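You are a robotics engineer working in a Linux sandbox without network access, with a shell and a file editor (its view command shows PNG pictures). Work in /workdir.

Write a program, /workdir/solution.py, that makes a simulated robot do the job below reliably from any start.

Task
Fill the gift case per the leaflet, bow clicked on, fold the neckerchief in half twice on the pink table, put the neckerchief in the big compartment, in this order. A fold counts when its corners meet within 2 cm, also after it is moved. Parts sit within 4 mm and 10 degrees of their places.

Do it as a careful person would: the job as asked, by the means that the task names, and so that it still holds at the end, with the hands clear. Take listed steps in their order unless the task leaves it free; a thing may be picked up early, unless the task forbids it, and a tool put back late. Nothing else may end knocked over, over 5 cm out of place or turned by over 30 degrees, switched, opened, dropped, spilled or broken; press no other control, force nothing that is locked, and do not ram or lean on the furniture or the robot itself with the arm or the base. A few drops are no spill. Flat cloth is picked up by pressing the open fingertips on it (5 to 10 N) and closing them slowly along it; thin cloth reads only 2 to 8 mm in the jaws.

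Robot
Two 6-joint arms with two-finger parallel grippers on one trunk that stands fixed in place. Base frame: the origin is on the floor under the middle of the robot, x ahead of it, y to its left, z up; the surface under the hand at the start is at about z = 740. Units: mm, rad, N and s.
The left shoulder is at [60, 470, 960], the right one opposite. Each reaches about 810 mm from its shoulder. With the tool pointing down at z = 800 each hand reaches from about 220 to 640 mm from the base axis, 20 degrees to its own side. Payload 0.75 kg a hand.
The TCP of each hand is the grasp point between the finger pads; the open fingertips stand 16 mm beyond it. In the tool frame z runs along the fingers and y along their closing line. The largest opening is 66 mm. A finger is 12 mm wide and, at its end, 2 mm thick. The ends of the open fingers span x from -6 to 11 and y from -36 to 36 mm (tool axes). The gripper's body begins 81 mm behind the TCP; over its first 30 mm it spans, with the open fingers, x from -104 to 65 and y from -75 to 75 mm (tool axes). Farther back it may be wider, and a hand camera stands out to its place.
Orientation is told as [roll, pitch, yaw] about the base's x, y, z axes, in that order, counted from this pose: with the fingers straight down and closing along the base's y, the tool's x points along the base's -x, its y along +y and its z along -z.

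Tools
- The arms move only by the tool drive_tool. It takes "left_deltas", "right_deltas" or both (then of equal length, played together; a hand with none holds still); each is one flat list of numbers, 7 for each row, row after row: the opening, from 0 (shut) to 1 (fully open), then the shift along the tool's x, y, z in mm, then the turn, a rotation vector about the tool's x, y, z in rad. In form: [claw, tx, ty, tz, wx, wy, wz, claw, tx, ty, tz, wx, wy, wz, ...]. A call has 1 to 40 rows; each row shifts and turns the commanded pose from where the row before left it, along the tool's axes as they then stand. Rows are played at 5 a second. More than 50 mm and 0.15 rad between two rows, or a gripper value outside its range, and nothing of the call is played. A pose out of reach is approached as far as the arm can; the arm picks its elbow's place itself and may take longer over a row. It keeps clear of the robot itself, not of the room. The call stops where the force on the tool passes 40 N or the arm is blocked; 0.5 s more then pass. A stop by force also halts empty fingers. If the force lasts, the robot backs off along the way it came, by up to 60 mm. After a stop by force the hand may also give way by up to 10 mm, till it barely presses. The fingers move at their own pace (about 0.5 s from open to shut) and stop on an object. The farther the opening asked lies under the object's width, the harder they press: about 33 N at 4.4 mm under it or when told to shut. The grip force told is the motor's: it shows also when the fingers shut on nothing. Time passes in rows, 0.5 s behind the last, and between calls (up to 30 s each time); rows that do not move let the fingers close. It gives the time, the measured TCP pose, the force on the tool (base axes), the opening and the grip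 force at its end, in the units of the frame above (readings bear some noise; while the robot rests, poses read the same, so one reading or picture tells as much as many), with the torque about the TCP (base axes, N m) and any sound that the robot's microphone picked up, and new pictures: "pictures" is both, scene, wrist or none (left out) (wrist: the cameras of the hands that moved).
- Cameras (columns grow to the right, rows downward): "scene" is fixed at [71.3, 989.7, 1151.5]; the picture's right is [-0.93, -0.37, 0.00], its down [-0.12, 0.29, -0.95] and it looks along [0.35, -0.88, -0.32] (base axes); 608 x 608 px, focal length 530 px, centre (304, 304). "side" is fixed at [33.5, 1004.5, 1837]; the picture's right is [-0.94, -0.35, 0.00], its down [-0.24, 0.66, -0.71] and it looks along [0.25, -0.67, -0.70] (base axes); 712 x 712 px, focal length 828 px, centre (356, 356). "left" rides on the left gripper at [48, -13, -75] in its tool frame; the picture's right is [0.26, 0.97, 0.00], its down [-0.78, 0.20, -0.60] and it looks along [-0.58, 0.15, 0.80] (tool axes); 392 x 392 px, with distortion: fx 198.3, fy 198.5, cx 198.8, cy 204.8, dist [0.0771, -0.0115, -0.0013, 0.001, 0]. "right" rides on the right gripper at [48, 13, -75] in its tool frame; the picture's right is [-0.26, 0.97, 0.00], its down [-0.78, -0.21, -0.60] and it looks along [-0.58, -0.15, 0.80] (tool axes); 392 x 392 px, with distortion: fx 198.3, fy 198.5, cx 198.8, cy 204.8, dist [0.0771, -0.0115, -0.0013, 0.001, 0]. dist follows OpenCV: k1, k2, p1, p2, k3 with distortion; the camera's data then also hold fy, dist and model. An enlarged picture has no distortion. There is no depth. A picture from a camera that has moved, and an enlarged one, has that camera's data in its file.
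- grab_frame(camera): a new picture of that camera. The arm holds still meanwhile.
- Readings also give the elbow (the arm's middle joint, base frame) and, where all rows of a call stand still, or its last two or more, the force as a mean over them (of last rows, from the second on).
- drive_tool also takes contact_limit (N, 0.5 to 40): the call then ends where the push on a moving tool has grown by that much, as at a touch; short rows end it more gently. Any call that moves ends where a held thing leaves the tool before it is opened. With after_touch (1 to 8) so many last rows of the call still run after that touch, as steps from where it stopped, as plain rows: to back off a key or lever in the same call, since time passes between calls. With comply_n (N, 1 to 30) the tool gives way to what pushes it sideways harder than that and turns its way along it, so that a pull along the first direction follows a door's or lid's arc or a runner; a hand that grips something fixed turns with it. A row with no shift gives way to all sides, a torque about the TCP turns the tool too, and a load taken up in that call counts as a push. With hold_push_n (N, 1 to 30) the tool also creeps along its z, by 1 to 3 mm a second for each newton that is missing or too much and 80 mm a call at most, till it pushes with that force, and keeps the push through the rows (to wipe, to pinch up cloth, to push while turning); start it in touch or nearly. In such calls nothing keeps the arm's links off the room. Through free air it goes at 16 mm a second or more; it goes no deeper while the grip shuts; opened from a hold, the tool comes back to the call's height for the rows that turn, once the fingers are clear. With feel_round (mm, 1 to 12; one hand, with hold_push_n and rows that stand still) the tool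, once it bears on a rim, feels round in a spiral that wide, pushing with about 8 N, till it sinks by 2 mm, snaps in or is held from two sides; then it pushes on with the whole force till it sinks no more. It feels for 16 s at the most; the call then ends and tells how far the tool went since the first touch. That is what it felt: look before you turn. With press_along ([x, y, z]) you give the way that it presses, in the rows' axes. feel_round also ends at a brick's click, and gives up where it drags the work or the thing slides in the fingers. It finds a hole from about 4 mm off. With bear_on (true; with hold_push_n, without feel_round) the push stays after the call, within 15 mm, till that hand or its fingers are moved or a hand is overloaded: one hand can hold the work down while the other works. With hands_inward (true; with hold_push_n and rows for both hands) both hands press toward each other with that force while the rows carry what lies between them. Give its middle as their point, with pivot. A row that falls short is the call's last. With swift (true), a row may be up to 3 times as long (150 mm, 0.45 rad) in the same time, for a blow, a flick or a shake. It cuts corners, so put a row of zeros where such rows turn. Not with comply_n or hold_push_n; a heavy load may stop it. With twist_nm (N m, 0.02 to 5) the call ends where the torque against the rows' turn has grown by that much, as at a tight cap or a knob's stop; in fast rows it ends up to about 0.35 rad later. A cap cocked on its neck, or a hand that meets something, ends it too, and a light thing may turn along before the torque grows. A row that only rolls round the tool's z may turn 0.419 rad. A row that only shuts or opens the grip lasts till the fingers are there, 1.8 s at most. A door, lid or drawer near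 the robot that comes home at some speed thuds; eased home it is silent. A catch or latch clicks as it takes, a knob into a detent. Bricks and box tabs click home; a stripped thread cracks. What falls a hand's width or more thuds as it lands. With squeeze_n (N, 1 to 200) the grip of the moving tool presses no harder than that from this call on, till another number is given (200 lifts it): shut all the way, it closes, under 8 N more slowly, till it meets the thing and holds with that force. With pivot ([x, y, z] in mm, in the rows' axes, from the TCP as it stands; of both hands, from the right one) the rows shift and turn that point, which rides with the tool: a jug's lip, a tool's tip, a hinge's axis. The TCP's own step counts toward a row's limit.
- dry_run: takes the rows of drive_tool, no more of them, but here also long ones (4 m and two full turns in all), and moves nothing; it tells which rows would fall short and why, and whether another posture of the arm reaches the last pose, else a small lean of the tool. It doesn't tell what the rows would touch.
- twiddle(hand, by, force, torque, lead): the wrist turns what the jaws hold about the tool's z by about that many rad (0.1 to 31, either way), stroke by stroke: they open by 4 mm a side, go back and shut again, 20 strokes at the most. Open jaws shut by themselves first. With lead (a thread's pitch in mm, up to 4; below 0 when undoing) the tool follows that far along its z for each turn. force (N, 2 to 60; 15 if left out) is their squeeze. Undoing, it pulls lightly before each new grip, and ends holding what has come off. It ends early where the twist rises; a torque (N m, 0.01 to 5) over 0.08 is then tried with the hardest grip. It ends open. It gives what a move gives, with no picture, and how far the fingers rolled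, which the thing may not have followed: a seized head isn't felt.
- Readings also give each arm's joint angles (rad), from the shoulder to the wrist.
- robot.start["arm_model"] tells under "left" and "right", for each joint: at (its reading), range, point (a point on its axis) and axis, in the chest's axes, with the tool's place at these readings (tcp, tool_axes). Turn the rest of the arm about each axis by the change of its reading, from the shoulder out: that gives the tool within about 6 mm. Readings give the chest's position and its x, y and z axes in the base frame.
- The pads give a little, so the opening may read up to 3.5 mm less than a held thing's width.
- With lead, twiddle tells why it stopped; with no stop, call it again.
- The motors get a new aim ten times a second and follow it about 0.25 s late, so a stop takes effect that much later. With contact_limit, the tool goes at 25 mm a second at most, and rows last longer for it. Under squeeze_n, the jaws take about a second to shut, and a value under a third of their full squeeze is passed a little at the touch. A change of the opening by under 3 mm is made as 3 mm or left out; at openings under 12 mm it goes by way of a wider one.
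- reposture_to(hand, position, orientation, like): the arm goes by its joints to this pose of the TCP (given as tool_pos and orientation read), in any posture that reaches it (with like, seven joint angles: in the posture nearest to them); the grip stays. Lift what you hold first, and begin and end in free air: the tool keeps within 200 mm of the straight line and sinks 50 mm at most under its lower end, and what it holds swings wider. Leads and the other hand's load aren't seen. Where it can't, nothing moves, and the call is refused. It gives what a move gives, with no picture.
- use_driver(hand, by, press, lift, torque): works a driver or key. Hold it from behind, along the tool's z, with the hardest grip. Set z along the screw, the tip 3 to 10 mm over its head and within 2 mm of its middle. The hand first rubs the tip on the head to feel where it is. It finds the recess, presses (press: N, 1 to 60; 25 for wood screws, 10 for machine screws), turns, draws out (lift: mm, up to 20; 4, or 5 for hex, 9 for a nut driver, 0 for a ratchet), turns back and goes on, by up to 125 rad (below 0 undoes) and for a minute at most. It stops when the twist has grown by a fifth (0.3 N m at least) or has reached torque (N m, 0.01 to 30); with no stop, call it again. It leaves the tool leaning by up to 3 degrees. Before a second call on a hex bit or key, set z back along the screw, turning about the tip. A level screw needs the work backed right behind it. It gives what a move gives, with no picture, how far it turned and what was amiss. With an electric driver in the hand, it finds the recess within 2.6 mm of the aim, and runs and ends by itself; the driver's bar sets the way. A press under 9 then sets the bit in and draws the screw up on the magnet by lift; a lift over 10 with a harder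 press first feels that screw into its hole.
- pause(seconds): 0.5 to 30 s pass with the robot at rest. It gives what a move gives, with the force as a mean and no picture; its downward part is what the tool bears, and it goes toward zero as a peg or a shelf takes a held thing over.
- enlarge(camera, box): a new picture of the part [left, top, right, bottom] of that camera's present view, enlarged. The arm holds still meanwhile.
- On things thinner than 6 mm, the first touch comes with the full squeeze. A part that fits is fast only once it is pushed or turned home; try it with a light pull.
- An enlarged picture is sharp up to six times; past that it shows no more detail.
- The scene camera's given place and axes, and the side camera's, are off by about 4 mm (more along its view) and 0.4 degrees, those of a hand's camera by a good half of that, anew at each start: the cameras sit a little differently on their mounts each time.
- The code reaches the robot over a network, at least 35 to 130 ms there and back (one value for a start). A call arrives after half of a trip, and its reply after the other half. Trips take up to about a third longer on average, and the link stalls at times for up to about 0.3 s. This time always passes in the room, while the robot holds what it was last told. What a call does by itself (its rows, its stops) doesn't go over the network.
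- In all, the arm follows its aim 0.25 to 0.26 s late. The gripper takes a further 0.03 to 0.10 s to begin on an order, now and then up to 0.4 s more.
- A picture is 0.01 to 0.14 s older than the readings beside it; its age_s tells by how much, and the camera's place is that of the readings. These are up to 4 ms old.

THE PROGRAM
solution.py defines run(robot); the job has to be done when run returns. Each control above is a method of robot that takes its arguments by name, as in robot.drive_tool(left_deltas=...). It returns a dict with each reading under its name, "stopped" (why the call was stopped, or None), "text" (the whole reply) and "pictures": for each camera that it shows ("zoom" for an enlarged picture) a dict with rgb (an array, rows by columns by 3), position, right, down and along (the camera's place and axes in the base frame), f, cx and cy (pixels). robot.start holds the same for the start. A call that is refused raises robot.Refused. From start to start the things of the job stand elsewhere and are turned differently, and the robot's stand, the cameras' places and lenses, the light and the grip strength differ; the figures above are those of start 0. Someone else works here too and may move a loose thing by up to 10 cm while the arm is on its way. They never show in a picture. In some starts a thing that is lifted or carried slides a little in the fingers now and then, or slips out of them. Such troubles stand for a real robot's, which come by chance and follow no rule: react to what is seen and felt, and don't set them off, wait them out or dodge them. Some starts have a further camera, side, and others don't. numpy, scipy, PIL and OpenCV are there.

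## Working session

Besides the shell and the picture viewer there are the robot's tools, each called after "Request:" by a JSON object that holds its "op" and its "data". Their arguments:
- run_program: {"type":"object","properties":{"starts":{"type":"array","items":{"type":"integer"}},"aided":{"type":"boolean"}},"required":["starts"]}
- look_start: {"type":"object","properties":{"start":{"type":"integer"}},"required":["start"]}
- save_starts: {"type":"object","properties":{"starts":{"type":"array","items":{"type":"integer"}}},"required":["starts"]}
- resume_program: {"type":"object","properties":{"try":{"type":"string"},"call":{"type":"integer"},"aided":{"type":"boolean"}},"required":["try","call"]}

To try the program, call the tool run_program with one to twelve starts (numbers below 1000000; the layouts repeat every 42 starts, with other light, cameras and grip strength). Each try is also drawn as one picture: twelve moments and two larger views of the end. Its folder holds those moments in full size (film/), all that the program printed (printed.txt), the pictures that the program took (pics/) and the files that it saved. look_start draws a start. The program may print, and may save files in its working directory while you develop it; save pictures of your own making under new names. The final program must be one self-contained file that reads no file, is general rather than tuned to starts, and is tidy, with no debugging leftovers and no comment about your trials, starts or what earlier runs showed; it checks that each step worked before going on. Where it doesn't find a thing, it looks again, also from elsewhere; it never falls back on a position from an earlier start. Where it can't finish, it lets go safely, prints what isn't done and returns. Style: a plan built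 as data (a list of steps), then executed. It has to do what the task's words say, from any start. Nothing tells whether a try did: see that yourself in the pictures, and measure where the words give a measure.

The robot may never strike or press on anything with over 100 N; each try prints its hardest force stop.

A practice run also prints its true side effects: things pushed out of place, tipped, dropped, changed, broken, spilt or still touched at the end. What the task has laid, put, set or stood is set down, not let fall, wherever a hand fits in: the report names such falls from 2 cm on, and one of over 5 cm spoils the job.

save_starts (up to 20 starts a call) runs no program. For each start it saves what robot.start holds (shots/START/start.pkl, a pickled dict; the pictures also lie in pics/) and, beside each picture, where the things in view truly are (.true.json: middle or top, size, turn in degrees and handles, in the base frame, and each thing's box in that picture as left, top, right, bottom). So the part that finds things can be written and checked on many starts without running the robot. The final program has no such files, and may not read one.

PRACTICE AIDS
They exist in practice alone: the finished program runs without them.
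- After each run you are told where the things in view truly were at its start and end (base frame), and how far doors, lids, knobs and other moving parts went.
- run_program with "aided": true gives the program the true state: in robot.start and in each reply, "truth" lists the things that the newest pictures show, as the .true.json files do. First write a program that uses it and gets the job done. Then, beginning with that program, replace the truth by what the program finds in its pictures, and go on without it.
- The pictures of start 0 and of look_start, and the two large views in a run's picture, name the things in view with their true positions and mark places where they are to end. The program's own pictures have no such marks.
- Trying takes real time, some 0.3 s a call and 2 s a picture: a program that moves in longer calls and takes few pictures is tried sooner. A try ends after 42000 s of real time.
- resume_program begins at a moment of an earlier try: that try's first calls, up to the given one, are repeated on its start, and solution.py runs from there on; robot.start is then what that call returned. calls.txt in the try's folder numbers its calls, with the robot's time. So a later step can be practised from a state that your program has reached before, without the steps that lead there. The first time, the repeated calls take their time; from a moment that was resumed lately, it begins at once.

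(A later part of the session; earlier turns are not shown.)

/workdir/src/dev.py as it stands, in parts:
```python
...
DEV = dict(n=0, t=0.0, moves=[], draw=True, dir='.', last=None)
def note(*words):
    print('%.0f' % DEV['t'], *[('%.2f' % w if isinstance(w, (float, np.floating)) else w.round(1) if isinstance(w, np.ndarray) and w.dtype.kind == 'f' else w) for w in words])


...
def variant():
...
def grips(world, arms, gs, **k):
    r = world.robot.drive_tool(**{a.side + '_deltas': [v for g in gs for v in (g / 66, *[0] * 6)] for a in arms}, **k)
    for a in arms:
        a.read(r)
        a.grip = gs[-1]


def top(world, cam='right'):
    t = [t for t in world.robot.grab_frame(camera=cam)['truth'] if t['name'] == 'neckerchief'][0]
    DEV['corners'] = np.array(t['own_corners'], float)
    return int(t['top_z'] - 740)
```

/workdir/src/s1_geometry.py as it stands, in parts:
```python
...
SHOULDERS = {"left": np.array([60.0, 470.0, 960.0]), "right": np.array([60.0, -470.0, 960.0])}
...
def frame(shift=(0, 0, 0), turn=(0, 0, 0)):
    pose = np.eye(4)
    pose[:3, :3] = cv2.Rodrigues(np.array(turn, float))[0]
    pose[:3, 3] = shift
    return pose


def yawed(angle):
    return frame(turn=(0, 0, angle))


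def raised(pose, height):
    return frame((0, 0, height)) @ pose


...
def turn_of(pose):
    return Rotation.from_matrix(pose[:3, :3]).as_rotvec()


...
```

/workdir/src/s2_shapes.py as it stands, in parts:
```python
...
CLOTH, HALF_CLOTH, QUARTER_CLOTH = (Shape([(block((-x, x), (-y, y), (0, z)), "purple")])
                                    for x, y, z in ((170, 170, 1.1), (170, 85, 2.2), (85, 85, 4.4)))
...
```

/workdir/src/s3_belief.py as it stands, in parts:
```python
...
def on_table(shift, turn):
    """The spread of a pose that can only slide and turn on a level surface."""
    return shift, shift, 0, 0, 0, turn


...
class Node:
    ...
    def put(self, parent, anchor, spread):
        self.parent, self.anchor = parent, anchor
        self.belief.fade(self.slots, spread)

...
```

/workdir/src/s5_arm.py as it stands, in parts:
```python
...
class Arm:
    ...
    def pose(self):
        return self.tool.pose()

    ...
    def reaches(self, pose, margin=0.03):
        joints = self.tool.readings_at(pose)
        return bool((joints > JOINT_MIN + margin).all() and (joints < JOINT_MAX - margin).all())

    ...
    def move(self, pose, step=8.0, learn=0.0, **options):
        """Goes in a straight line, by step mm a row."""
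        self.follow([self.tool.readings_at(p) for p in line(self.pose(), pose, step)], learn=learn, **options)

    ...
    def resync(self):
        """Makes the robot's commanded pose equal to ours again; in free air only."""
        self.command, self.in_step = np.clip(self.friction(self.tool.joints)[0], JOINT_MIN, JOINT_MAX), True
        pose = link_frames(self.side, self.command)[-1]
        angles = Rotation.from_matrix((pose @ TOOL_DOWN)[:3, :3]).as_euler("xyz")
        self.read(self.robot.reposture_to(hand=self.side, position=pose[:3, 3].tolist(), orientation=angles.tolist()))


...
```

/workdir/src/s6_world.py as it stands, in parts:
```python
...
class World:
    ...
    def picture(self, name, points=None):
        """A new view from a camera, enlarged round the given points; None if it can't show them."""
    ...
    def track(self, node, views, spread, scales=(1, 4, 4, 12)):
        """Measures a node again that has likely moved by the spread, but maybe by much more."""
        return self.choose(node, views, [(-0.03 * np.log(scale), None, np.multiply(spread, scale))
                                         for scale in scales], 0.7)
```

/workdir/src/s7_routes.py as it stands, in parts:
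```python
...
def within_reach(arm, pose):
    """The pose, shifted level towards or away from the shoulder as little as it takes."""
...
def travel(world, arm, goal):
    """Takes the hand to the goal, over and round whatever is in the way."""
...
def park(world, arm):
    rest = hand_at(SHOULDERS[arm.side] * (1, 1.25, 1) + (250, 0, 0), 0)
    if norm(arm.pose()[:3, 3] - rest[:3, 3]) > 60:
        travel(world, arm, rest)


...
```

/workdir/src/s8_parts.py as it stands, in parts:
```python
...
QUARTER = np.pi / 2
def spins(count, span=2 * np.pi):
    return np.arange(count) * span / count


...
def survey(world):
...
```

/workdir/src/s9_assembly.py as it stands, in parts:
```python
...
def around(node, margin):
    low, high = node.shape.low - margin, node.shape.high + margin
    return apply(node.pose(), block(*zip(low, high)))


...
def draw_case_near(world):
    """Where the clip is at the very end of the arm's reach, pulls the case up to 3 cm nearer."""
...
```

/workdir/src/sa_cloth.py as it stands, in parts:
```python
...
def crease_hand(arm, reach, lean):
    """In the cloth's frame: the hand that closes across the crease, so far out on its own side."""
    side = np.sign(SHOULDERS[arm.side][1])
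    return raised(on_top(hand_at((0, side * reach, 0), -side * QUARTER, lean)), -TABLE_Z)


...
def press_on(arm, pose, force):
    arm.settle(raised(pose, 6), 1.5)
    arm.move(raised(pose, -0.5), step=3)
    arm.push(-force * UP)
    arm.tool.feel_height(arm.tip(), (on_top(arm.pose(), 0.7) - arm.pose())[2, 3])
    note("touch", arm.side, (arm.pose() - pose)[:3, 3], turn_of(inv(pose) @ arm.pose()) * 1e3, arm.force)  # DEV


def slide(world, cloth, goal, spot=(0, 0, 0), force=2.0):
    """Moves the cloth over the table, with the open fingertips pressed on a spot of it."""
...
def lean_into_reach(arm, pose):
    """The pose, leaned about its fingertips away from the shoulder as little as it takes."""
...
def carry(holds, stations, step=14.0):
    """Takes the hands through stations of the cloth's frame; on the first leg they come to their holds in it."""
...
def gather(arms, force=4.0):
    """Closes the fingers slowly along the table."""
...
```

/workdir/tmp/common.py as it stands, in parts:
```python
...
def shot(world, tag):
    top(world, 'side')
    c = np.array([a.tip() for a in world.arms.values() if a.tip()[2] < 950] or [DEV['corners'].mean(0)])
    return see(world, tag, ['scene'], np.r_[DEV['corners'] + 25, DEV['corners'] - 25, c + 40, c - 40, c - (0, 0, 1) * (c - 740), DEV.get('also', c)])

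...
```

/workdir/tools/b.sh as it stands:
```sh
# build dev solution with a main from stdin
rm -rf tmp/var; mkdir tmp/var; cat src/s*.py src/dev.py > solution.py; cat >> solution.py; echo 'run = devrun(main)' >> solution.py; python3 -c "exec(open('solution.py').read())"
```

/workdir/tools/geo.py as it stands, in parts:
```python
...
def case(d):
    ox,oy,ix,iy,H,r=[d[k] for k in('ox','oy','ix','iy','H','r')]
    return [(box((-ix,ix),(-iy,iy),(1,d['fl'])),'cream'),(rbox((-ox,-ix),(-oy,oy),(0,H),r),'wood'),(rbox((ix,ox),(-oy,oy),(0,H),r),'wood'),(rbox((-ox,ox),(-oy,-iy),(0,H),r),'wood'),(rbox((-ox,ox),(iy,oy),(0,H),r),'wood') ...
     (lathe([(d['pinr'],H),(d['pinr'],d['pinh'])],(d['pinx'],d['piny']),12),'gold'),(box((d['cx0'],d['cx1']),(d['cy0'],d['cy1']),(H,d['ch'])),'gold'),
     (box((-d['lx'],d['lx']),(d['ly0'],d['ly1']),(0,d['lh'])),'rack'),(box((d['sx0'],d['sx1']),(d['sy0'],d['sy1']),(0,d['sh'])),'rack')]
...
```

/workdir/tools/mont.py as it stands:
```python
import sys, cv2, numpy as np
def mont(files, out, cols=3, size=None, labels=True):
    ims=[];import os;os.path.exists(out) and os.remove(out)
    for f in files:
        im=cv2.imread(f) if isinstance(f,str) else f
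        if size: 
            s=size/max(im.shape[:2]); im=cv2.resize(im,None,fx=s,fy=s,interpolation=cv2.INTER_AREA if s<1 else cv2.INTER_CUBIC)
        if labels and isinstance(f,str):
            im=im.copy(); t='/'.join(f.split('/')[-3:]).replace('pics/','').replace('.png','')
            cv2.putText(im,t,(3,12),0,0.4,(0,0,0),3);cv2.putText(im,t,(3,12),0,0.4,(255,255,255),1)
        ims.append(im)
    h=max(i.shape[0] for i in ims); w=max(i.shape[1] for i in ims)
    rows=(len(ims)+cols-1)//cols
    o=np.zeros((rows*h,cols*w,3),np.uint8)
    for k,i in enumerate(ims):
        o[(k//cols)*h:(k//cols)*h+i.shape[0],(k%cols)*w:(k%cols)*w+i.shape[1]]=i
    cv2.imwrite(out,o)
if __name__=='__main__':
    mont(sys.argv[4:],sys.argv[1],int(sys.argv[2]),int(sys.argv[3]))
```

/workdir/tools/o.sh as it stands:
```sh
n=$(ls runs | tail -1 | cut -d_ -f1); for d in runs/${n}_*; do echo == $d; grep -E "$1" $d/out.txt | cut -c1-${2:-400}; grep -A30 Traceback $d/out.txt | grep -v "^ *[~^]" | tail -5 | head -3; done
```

```bash
cd /workdir; grep -h "SEE 1[ho][ep]\|SEE 1free\|SEE 2fl" runs/037_start{15,7}/out.txt | cut -c1-110; python3 tools/mont.py tmp/m.png 5 330 runs/037_start15/c0[2-9]*.jpg runs/037_start15/c1[013]*.jpg runs/037_start7/c0[2456]*.jpg
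```

```text
146 SEE 1held [[280, -76, 2], [288, -393, 12], [577, -403, 0], [570, -63, 0]] 0.94 16.00 [1.6, 1.6] {}
159 SEE 1open [[420, -72, 10], [437, -390, 15], [480, -408, 0], [477, -68, 0]] 0.52 21.00 [15.7, 15.7] {}
166 SEE 1free [[428, -71, 1], [444, -391, 1], [480, -408, 0], [478, -68, 0]] 0.52 19.00 [15.7, 15.7] {}
234 SEE 2flat [[596, -191, 1], [276, -202, 2], [258, -239, 0], [594, -243, 0]] 0.52 14.00 [62.4, 61.4] {}
163 SEE 1held [[280, -74, 4], [282, -395, 9], [572, -402, 0], [568, -62, 0]] 0.93 16.00 [1.8, 1.8] {}
175 SEE 1open [[430, -79, 12], [413, -397, 18], [461, -400, 0], [459, -60, 0]] 0.48 18.00 [15.7, 15.7] {}
182 SEE 1free [[429, -78, 12], [413, -396, 18], [462, -400, 0], [459, -60, 0]] 0.49 18.00 [15.7, 15.7] {}
249 SEE 2flat [[586, -212, 12], [270, -180, 15], [264, -239, 0], [603, -242, 0]] 0.48 17.00 [49.8, 49.8] {}
```

View /workdir/tmp/m.png

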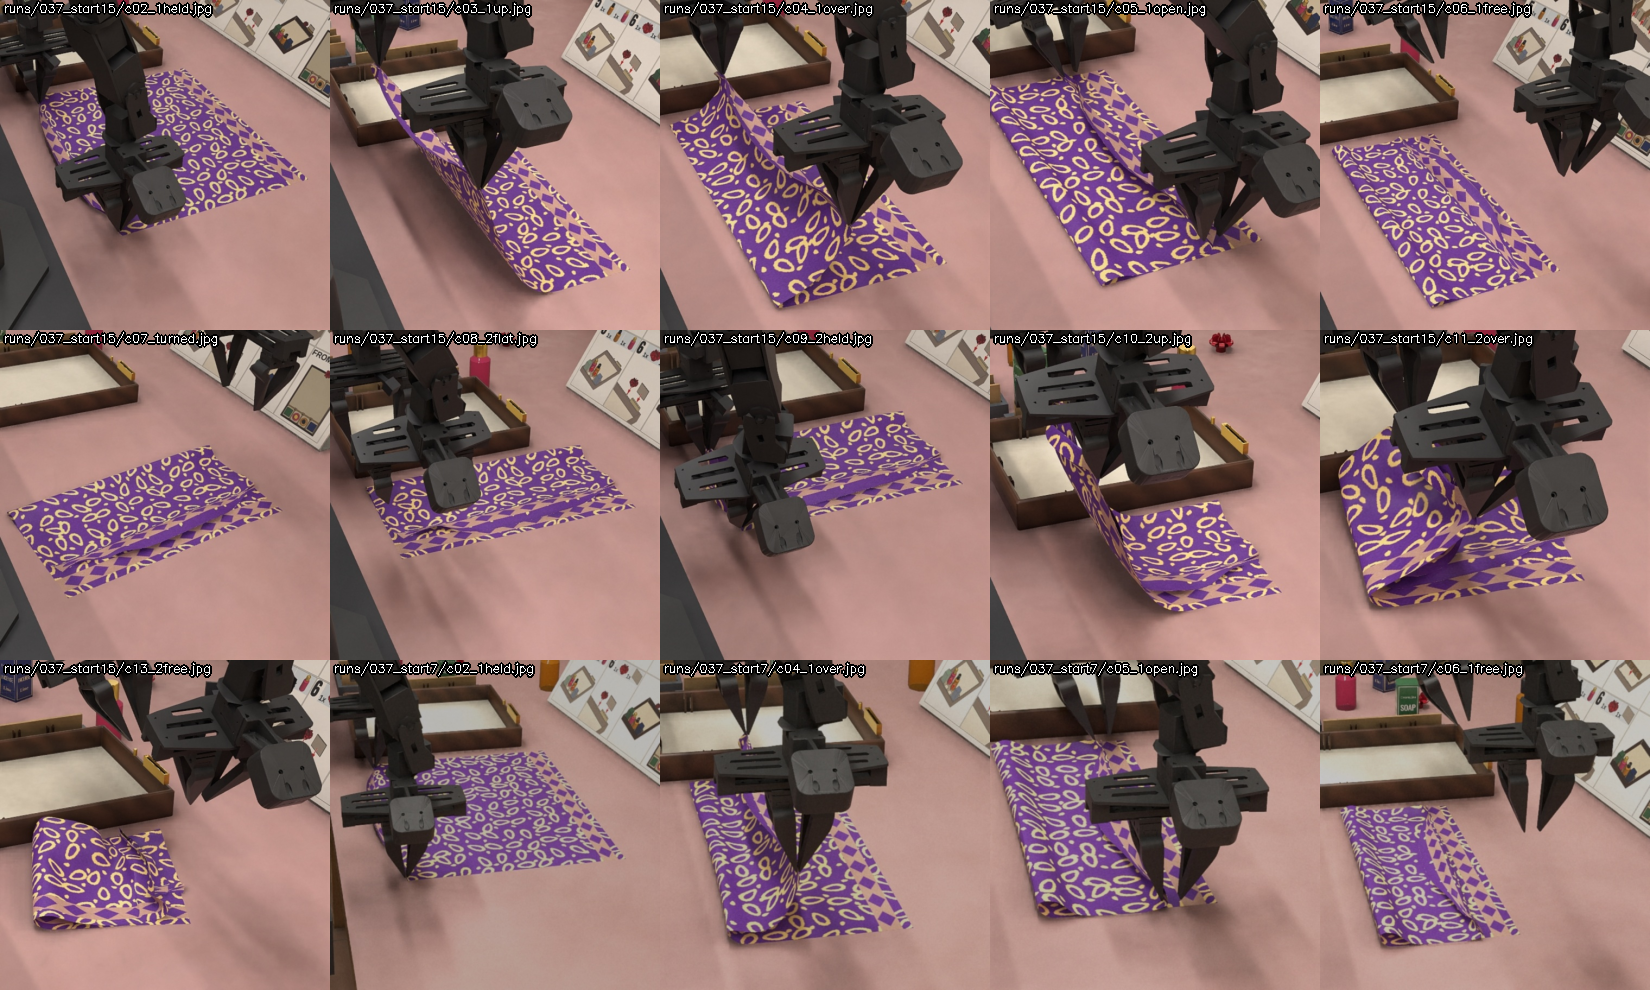

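```bash
cd /workdir; cat >> tmp/common.py <<'E'

def locate(world, cloth):
    B = cloth.pose()
    views = [world.picture(n) for n in ('left', 'right')] + [world.picture(n, around(cloth, 30)) for n in world.fixed_cameras]
    note('track', world.track(cloth, [x for x in views if x], on_table(2, 0.01)), (inv(B) @ cloth.pose())[:2, 3], np.degrees(turn_of(inv(B) @ cloth.pose())[2]))
    return cloth.pose()

def setup(robot):
    world = World(robot); DEV['draw'] = False; L, R = world.arms['left'], world.arms['right']
    survey(world); draw_case_near(world); park(world, L)
    cloth = next(n for n in world.things if n.name == 'neckerchief')
    cloth.anchor = cloth.anchor @ yawed(min(spins(4), key=lambda a: abs(turn_of(cloth.pose() @ yawed(a))[2])))
    return world, cloth, L, R

def gaps(world, c):
    note('GAPS', [int(norm(c[i] - c[j])) for i, j in itertools.combinations(range(4), 2)], top(world))
E
cat > tmp/main11.py <<'E'
def end_hand(arm, x, y, slant, lean, roll=0):
    s = np.sign(SHOULDERS[arm.side][1])
    return frame((x, s * y, 0), (0, 0, s * slant)) @ frame(turn=(0, roll, 0)) @ crease_hand(arm, 0, lean)

def take_crease(world, cloth, style, tag):
    L, R = world.arms['left'], world.arms['right']; hy = cloth.shape.high[1]; B = cloth.pose(); H, holds, ops = {}, {}, {}
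    least = 0.5 if hy < 100 else 0
    for a, (slant, op) in zip((R, L), style):
        slant = np.radians(slant); y = hy + 8 - op / 2 * np.sin(slant) if slant else hy - 14
        x = 4 / np.tan(slant) if slant else 0; roll = 0.7 / op if slant else 0; lo = least * (slant < 1.5)
        lean = next(l for l in np.arange(lo, 1, 0.02) if a.reaches(B @ frame((3, -8, 30)) @ end_hand(a, x, y, slant, l), 0.05))
        H[a] = end_hand(a, x, y, slant, lean, roll); ops[a] = a.grip = op
        holds[a] = end_hand(a, 0, y - op / 2 * np.sin(slant) * 0.7, slant, lo)
        travel(world, a, lean_into_reach(a, raised(B @ H[a], 80)))
    B = locate(world, cloth); shot(world, tag + 'flat')
    for a, (slant, op) in zip((L, R), style[::-1]):
        for k in range(4):
            a.grip = op if slant or not k else 40; a.move(raised(B @ H[a], 28), step=15); a.resync(); press_on(a, B @ H[a], 6)
            gather([a], 6); o = a.tool.opening
            try: a.move(raised(a.pose(), 20), step=5); a.move(raised(a.pose(), -17), step=5)
            except Trouble: pass
            note('TEST', tag, a.side, slant, o, a.tool.opening, top(world))
            if a.tool.opening > 0.5: break
        if a is L: B = B @ frame((0, op / 2 * np.sin(np.radians(slant)), 0))
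        if a is L and style[0][0]: L.move(frame(B[:3, 1] * -0.1) @ L.pose())
    shot(world, tag + 'held')
    return B, holds

def lay(world, holds, A, tag):
    at = lambda x, h: frame((x, A[1, 3], 740 + h))
    carry(holds, [A, raised(A, 50), raised(A, 185), at(215, 175)]); shot(world, tag + 'hang')
    carry(holds, [at(215, 175), at(290, 138), at(370, 105)], 10); shot(world, tag + 'trail')
    carry(holds, [at(370, 105), at(435, 50), at(470, 10)], 10); shot(world, tag + 'laid')
    grips(world, holds, [18, 18])
    carry(holds, [at(470, 10), at(485, 22), at(485, 120)])
    gaps(world, shot(world, tag + 'free'))
    return at(395, 0)

STYLES = [((0, 66), (0, 66)), ((45, 50), (45, 50)), ((25, 60), (25, 60)), ((90, 40), (45, 50))]
def main(robot):
    v = variant(); world, cloth, L, R = setup(robot)
    edge = min(world.case.pose()[1, 3] - 107 - 46, 20)
    goal = frame((410, edge - 168, 740)); slide(world, cloth, goal @ yawed(0.3 * turn_of(inv(cloth.pose()) @ goal)[2]))
    T = lay(world, *take_crease(world, cloth, STYLES[v], '1')[::-1], '1')
    cloth.shape = HALF_CLOTH; cloth.put(None, T @ yawed(-QUARTER), on_table(10, 0.05)); locate(world, cloth); park(world, L)
    slide(world, cloth, frame((430, edge - 130, 740)), (120, 15, 0)); R.move(within_reach(R, raised(R.pose(), 120)), step=25); locate(world, cloth)
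    slide(world, cloth, frame((410, edge - 83, 740)), (0, 15, 0))
    T = lay(world, *take_crease(world, cloth, STYLES[v], '2')[::-1], '2')
E
cat tmp/common.py tmp/main11.py | sh tools/b.sh
```

```text
(no output)
```

Request:
{"op": "run_program", "data": {"starts": [1,3,7,15], "aided": true}}

```text
start 1: the program ran to its end; ended at 317 s after 174 calls; force stops 1, the hardest at 57 N; side effects: wg scarf is still touched; picture: runs/038_start1/film.png
truly, at the start (base frame, mm): long divider middle [415.0, 202.0, 765.0], turned 0.0 degrees; short divider middle [285.0, 333.0, 765.0], turned -90.0 degrees; short divider middle [285.0, 297.0, 765.0], turned -90.0 degrees; short divider middle [285.0, 261.0, 765.0], turned -90.0 degrees; greeting card middle [285.0, 369.0, 767.0], turned 0.0 degrees; soap box middle [642.0, 387.0, 779.0], turned -51.0 degrees; rose water bottle middle [327.0, 462.0, 785.0], turned -22.0 degrees; amber oil bottle middle [364.0, 338.0, 785.0], turned 147.0 degrees; incense box middle [543.0, 365.0, 779.0], turned -153.0 degrees; red bow middle [650.0, 154.0, 752.0], turned 178.0 degrees; neckerchief middle [415.0, -256.0, 740.0], its own corners [[257.0, -75.0, 740.0], [234.0, -414.0, 740.0], [573.0, -437.0, 740.0], [596.0, -98.0, 740.0]], 100% lying open; pink table top [580.0, -70.0, 740.0], turned -90.0 degrees; big compartment top [447.0, 45.0, 746.0], turned -90.0 degrees; gift case middle [415.0, 45.0, 765.0], turned -90.0 degrees
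truly, at the end (base frame, mm): long divider middle [415.0, 202.0, 765.0], turned 0.0 degrees; short divider middle [285.0, 333.0, 765.0], turned -90.0 degrees; short divider middle [285.0, 297.0, 765.0], turned -90.0 degrees; short divider middle [285.0, 261.0, 765.0], turned -90.0 degrees; greeting card middle [285.0, 369.0, 767.0], turned 0.0 degrees; soap box middle [642.0, 387.0, 779.0], turned -51.0 degrees; rose water bottle middle [327.0, 462.0, 785.0], turned -22.0 degrees; amber oil bottle middle [364.0, 338.0, 785.0], turned 147.0 degrees; incense box middle [543.0, 365.0, 779.0], turned -153.0 degrees; red bow middle [650.0, 154.0, 752.0], turned 178.0 degrees; neckerchief middle [419.0, -133.0, 745.0], its own corners [[237.0, -161.0, 751.0], [564.0, -217.0, 741.0], [590.0, -209.0, 740.0], [278.0, -155.0, 740.0]], 42% lying open; pink table top [580.0, -70.0, 740.0], turned -90.0 degrees; big compartment top [428.0, 66.0, 746.0], turned -90.0 degrees; gift case middle [396.0, 66.0, 765.0], turned -90.0 degrees; gift case leaflet middle [800.0, -11.0, 873.0], turned -89.0 degrees

start 3: the program ran to its end; ended at 355 s after 188 calls; force stops 0; side effects: wg scarf is still touched; picture: runs/038_start3/film.png
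truly, at the start (base frame, mm): long divider middle [468.0, 384.0, 759.0], turned -105.0 degrees; short divider middle [285.0, 333.0, 765.0], turned -90.0 degrees; short divider middle [285.0, 297.0, 765.0], turned -90.0 degrees; short divider middle [285.0, 261.0, 765.0], turned -90.0 degrees; greeting card middle [285.0, 369.0, 767.0], turned 0.0 degrees; soap box middle [658.0, 245.0, 779.0], turned 167.0 degrees; rose water bottle middle [659.0, 353.0, 785.0], turned -116.0 degrees; amber oil bottle middle [554.0, 239.0, 785.0], turned -101.0 degrees; incense box middle [275.0, 497.0, 779.0], turned 113.0 degrees; red bow middle [359.0, 325.0, 752.0], turned -66.0 degrees; neckerchief middle [482.0, -276.0, 740.0], its own corners [[321.0, -97.0, 740.0], [303.0, -437.0, 740.0], [643.0, -455.0, 740.0], [661.0, -115.0, 740.0]], 100% lying open; pink table top [580.0, -70.0, 740.0], turned -90.0 degrees; big compartment top [447.0, 45.0, 746.0], turned -90.0 degrees; gift case middle [415.0, 45.0, 765.0], turned -90.0 degrees
truly, at the end (base frame, mm): long divider middle [468.0, 384.0, 759.0], turned -105.0 degrees; short divider middle [285.0, 333.0, 765.0], turned -90.0 degrees; short divider middle [285.0, 297.0, 765.0], turned -90.0 degrees; short divider middle [285.0, 261.0, 765.0], turned -90.0 degrees; greeting card middle [285.0, 369.0, 767.0], turned 0.0 degrees; soap box middle [658.0, 245.0, 779.0], turned 167.0 degrees; rose water bottle middle [659.0, 353.0, 785.0], turned -116.0 degrees; amber oil bottle middle [554.0, 239.0, 785.0], turned -101.0 degrees; incense box middle [275.0, 497.0, 779.0], turned 113.0 degrees; red bow middle [359.0, 325.0, 752.0], turned -66.0 degrees; neckerchief middle [414.0, -115.0, 760.0], its own corners [[271.0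, -164.0, 741.0], [565.0, -183.0, 742.0], [555.0, -203.0, 740.0], [267.0, -159.0, 740.0]], 34% lying open; pink table top [580.0, -70.0, 740.0], turned -90.0 degrees; big compartment top [427.0, 65.0, 746.0], turned -90.0 degrees; gift case middle [396.0, 65.0, 765.0], turned -90.0 degrees; gift case leaflet middle [781.0, -74.0, 873.0], turned -79.0 degrees

start 7: the program ran to its end; ended at 345 s after 199 calls; force stops 0; side effects: none; picture: runs/038_start7/film.png
truly, at the start (base frame, mm): long divider middle [415.0, 202.0, 765.0], turned 0.0 degrees; short divider middle [285.0, 333.0, 765.0], turned -90.0 degrees; short divider middle [285.0, 297.0, 765.0], turned -90.0 degrees; short divider middle [285.0, 261.0, 765.0], turned -90.0 degrees; greeting card middle [285.0, 369.0, 767.0], turned 0.0 degrees; soap box middle [471.0, 279.0, 779.0], turned 174.0 degrees; rose water bottle middle [379.0, 380.0, 785.0], turned -135.0 degrees; amber oil bottle middle [669.0, 220.0, 785.0], turned -114.0 degrees; incense box middle [470.0, 474.0, 779.0], turned -65.0 degrees; red bow middle [510.0, 358.0, 752.0], turned -21.0 degrees; neckerchief middle [431.0, -298.0, 740.0], its own corners [[276.0, -114.0, 740.0], [247.0, -453.0, 740.0], [586.0, -482.0, 740.0], [615.0, -143.0, 740.0]], 100% lying open; pink table top [580.0, -70.0, 740.0], turned -90.0 degrees; big compartment top [447.0, 45.0, 746.0], turned -90.0 degrees; gift case middle [415.0, 45.0, 765.0], turned -90.0 degrees
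truly, at the end (base frame, mm): long divider middle [415.0, 202.0, 765.0], turned 0.0 degrees; short divider middle [285.0, 333.0, 765.0], turned -90.0 degrees; short divider middle [285.0, 297.0, 765.0], turned -90.0 degrees; short divider middle [285.0, 261.0, 765.0], turned -90.0 degrees; greeting card middle [285.0, 369.0, 767.0], turned 0.0 degrees; soap box middle [471.0, 279.0, 779.0], turned 174.0 degrees; rose water bottle middle [379.0, 380.0, 785.0], turned -135.0 degrees; amber oil bottle middle [669.0, 220.0, 785.0], turned -114.0 degrees; incense box middle [470.0, 474.0, 779.0], turned -65.0 degrees; red bow middle [510.0, 358.0, 752.0], turned -21.0 degrees; neckerchief middle [415.0, -88.0, 754.0], its own corners [[309.0, -112.0, 741.0], [340.0, -170.0, 744.0], [322.0, -64.0, 748.0], [339.0, -8.0, 774.0]], 20% lying open; pink table top [580.0, -70.0, 740.0], turned -90.0 degrees; big compartment top [426.0, 77.0, 746.0], turned -90.0 degrees; gift case middle [394.0, 77.0, 765.0], turned -90.0 degrees; gift case leaflet middle [771.0, -46.0, 873.0], turned -81.0 degrees

start 15: the program ran to its end; ended at 339 s after 186 calls; force stops 0; side effects: none; picture: runs/038_start15/film.png
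truly, at the start (base frame, mm): long divider middle [415.0, 202.0, 765.0], turned 0.0 degrees; short divider middle [285.0, 333.0, 765.0], turned -90.0 degrees; short divider middle [285.0, 297.0, 765.0], turned -90.0 degrees; short divider middle [285.0, 261.0, 765.0], turned -90.0 degrees; greeting card middle [285.0, 369.0, 767.0], turned 0.0 degrees; soap box middle [363.0, 285.0, 779.0], turned -167.0 degrees; rose water bottle middle [553.0, 192.0, 785.0], turned -76.0 degrees; amber oil bottle middle [384.0, 429.0, 785.0], turned -11.0 degrees; incense box middle [482.0, 398.0, 779.0], turned 25.0 degrees; red bow middle [695.0, 371.0, 752.0], turned -23.0 degrees; neckerchief middle [421.0, -315.0, 740.0], its own corners [[247.0, -149.0, 740.0], [255.0, -489.0, 740.0], [595.0, -481.0, 740.0], [587.0, -141.0, 740.0]], 100% lying open; pink table top [580.0, -70.0, 740.0], turned -90.0 degrees; big compartment top [447.0, 45.0, 746.0], turned -90.0 degrees; gift case middle [415.0, 45.0, 765.0], turned -90.0 degrees
truly, at the end (base frame, mm): long divider middle [415.0, 202.0, 765.0], turned 0.0 degrees; short divider middle [285.0, 333.0, 765.0], turned -90.0 degrees; short divider middle [285.0, 297.0, 765.0], turned -90.0 degrees; short divider middle [285.0, 261.0, 765.0], turned -90.0 degrees; greeting card middle [285.0, 369.0, 767.0], turned 0.0 degrees; soap box middle [363.0, 285.0, 779.0], turned -167.0 degrees; rose water bottle middle [553.0, 192.0, 785.0], turned -76.0 degrees; amber oil bottle middle [384.0, 429.0, 785.0], turned -11.0 degrees; incense box middle [482.0, 398.0, 779.0], turned 25.0 degrees; red bow middle [695.0, 371.0, 752.0], turned -23.0 degrees; neckerchief middle [397.0, -203.0, 750.0], its own corners [[370.0, -308.0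, 742.0], [380.0, -288.0, 740.0], [387.0, -312.0, 743.0], [353.0, -291.0, 742.0]], 21% lying open; pink table top [580.0, -70.0, 740.0], turned -90.0 degrees; big compartment top [426.0, 67.0, 746.0], turned -90.0 degrees; gift case middle [394.0, 67.0, 765.0], turned -90.0 degrees; gift case leaflet middle [812.0, -68.0, 873.0], turned -87.0 degrees
```

```bash
cd /workdir; sh tools/o.sh 'VARI|TEST|STOP|GAPS' 90
```

```text
== runs/038_start1
0 VARIANT 2
134 TEST 1 left 25 0.00 0.00 10
154 TEST 1 left 25 2.10 2.10 18
174 TEST 1 right 25 2.10 1.80 17
193 GAPS [338, 360, 35, 24, 312, 333] 18
270 TEST 2 left 25 2.30 2.10 21
287 TEST 2 right 25 0.00 0.00 21
302 TEST 2 right 25 0.00 0.00 21
316 TEST 2 right 25 0.00 0.00 21
317 STOP ['stopped in row 2 (right hand): the force on the tool passed its limit at 57 N (
  File "solution.py", line 839, in play
    raise Trouble("the arm was stopped")
<run_path>.Trouble: the arm was stopped
== runs/038_start15
0 VARIANT 0
138 TEST 1 left 0 1.60 1.60 16
158 TEST 1 right 0 1.60 1.60 22
179 GAPS [340, 331, 17, 15, 346, 337] 16
254 TEST 2 left 0 0.00 0.00 15
268 TEST 2 left 0 0.00 0.00 15
283 TEST 2 left 0 0.00 0.00 15
298 TEST 2 left 0 0.00 0.00 15
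318 TEST 2 right 0 2.60 1.90 32
339 GAPS [22, 17, 24, 25, 27, 39] 38
== runs/038_start3
0 VARIANT 1
142 TEST 1 left 45 1.80 1.80 20
162 STOP ['stopped in row 5 (right hand): the held thing left the tool; the commanded pose
162 TEST 1 right 45 2.90 0.00 22
182 TEST 1 right 45 8.30 1.80 22
204 GAPS [339, 327, 11, 22, 350, 338] 28
284 TEST 2 left 45 1.80 1.80 27
303 TEST 2 right 45 0.00 0.00 27
319 TEST 2 right 45 0.00 0.00 27
336 TEST 2 right 45 0.00 0.00 27
352 TEST 2 right 45 0.00 0.00 27
354 STOP ["right hand out of reach, approached as f: row 7 (row 7: the arm can't take that
  File "solution.py", line 839, in play
    raise Trouble("the arm was stopped")
<run_path>.Trouble: the arm was stopped
== runs/038_start7
0 VARIANT 3
132 TEST 1 left 45 1.80 1.60 22
153 TEST 1 right 90 1.80 1.80 22
173 GAPS [339, 342, 35, 29, 340, 339] 25
245 TEST 2 left 45 0.00 0.00 27
266 TEST 2 left 45 2.40 1.90 38
281 TEST 2 right 90 0.00 0.00 33
294 TEST 2 right 90 0.00 0.00 32
311 STOP ['stopped in row 4 (right hand): the held thing left the tool; the commanded pose
311 TEST 2 right 90 2.90 0.00 28
324 TEST 2 right 90 0.00 0.00 29
345 GAPS [65, 50, 113, 107, 164, 64] 60
```

```bash
cd /workdir; ls; wc -l src/*; ls runs | tail -12; cat src/sa_cloth.py
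```

```text
exp
pics
runs
shots
solution.py
src
start0
tmp
tools
  182 src/dev.py
  110 src/s1_geometry.py
  149 src/s2_shapes.py
  125 src/s3_belief.py
  324 src/s4_vision.py
  131 src/s5_arm.py
  124 src/s6_world.py
  101 src/s7_routes.py
  144 src/s8_parts.py
  299 src/s9_assembly.py
   78 src/sa_cloth.py
   38 src/sz_plan.py
 1805 total
036_start1
036_start15
036_start3
036_start7
037_start1
037_start15
037_start3
037_start7
038_start1
038_start15
038_start3
038_start7


# ---------------------------------------------------------------------------------------------
# Handling cloth.  The next crease always runs along the y axis of the cloth's frame.
# ---------------------------------------------------------------------------------------------

def on_top(pose, height=0.0):
    """The tool pose with its lowest fingertip so high over the table."""
    return raised(pose, TABLE_Z + height - apply(pose, FINGER_POINTS)[:, 2].min())


def crease_hand(arm, reach, lean):
    """In the cloth's frame: the hand that closes across the crease, so far out on its own side."""
    side = np.sign(SHOULDERS[arm.side][1])
    return raised(on_top(hand_at((0, side * reach, 0), -side * QUARTER, lean)), -TABLE_Z)


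def glide(goals, step=12.0):
    """Moves the hands together, in straight lines, to their goals."""
    count = max(len(line(arm.pose(), goal, step)) for arm, goal in goals.items())
    drive({arm: [arm.tool.readings_at(p) for p in between(arm.pose(), goal, count)] for arm, goal in goals.items()}, {})


def press_on(arm, pose, force):
    arm.settle(raised(pose, 6), 1.5)
    arm.move(raised(pose, -0.5), step=3)
    arm.push(-force * UP)
    arm.tool.feel_height(arm.tip(), (on_top(arm.pose(), 0.7) - arm.pose())[2, 3])
    note("touch", arm.side, (arm.pose() - pose)[:3, 3], turn_of(inv(pose) @ arm.pose()) * 1e3, arm.force)  # DEV


def slide(world, cloth, goal, spot=(0, 0, 0), force=2.0):
    """Moves the cloth over the table, with the open fingertips pressed on a spot of it."""
    arm, start = world.arms["right"], cloth.pose()
    hands = [raised(on_top(hand_at(spot, yaw)), -TABLE_Z) for yaw in spins(8)]
    hand = min(hands, key=lambda hand: sum(strain(arm, pose @ hand, 30) for pose in [start] + between(start, goal, 6)))
    arm.grip = FULL_OPENING
    travel(world, arm, raised(start @ hand, 40))
    press_on(arm, start @ hand, force)
    arm.push(-force * UP, [pose @ hand for pose in line(start, goal, 6, 0.04)])
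    note("slid", (arm.pose() - goal @ hand)[:3, 3], turn_of(inv(goal @ hand) @ arm.pose()) * 1e3, arm.force)  # DEV
    arm.move(raised(arm.pose(), 40))
    cloth.put(None, goal, on_table(6, 0.08))


def lean_into_reach(arm, pose):
    """The pose, leaned about its fingertips away from the shoulder as little as it takes."""
    tip = apply(pose, FINGERTIP)
    axis = unit(np.cross(tip - SHOULDERS[arm.side], UP))
    for lean in np.arange(0, 1.3, 0.02):
        if arm.reaches(frame(tip, axis * lean) @ frame(-tip) @ pose, 0.07):
            return frame(tip, axis * lean) @ frame(-tip) @ pose
    raise Trouble("out of reach")


def carry(holds, stations, step=14.0):
    """Takes the hands through stations of the cloth's frame; on the first leg they come to their holds in it."""
    legs = [line(start, end, step, step / 200) for start, end in zip(stations, stations[1:])]
    paths, to_tip = {}, frame(FINGERTIP)
    for arm, hold in holds.items():
        tips = between(inv(stations[0]) @ arm.pose() @ to_tip, hold @ to_tip, len(legs[0]))
        poses = [pose @ tips[min(k, len(tips) - 1)] @ inv(to_tip) for k, pose in enumerate(sum(legs, []))]
        paths[arm] = [arm.tool.readings_at(lean_into_reach(arm, pose)) for pose in poses]
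    drive(paths, {})


def gather(arms, force=4.0):
    """Closes the fingers slowly along the table."""
    for _ in range(4):
        count = int(max(arm.tool.opening for arm in arms) / 3.6) + 1
        grips = {arm: np.r_[np.linspace(arm.tool.opening, 0, count + 1)[1:], 0] for arm in arms}
        rows = {arm: [[opening * (opening > 9) / FULL_OPENING] + [0] * 6 for opening in grips[arm]] for arm in arms}
        try:
            return play(rows, squeeze_n=200)
        except Trouble:  # a fold that gives way between the pads ends the call
            for arm in arms:
                arm.grip = arm.tool.opening * (arm.tool.opening > 9)
                arm.push(-force * UP)
```

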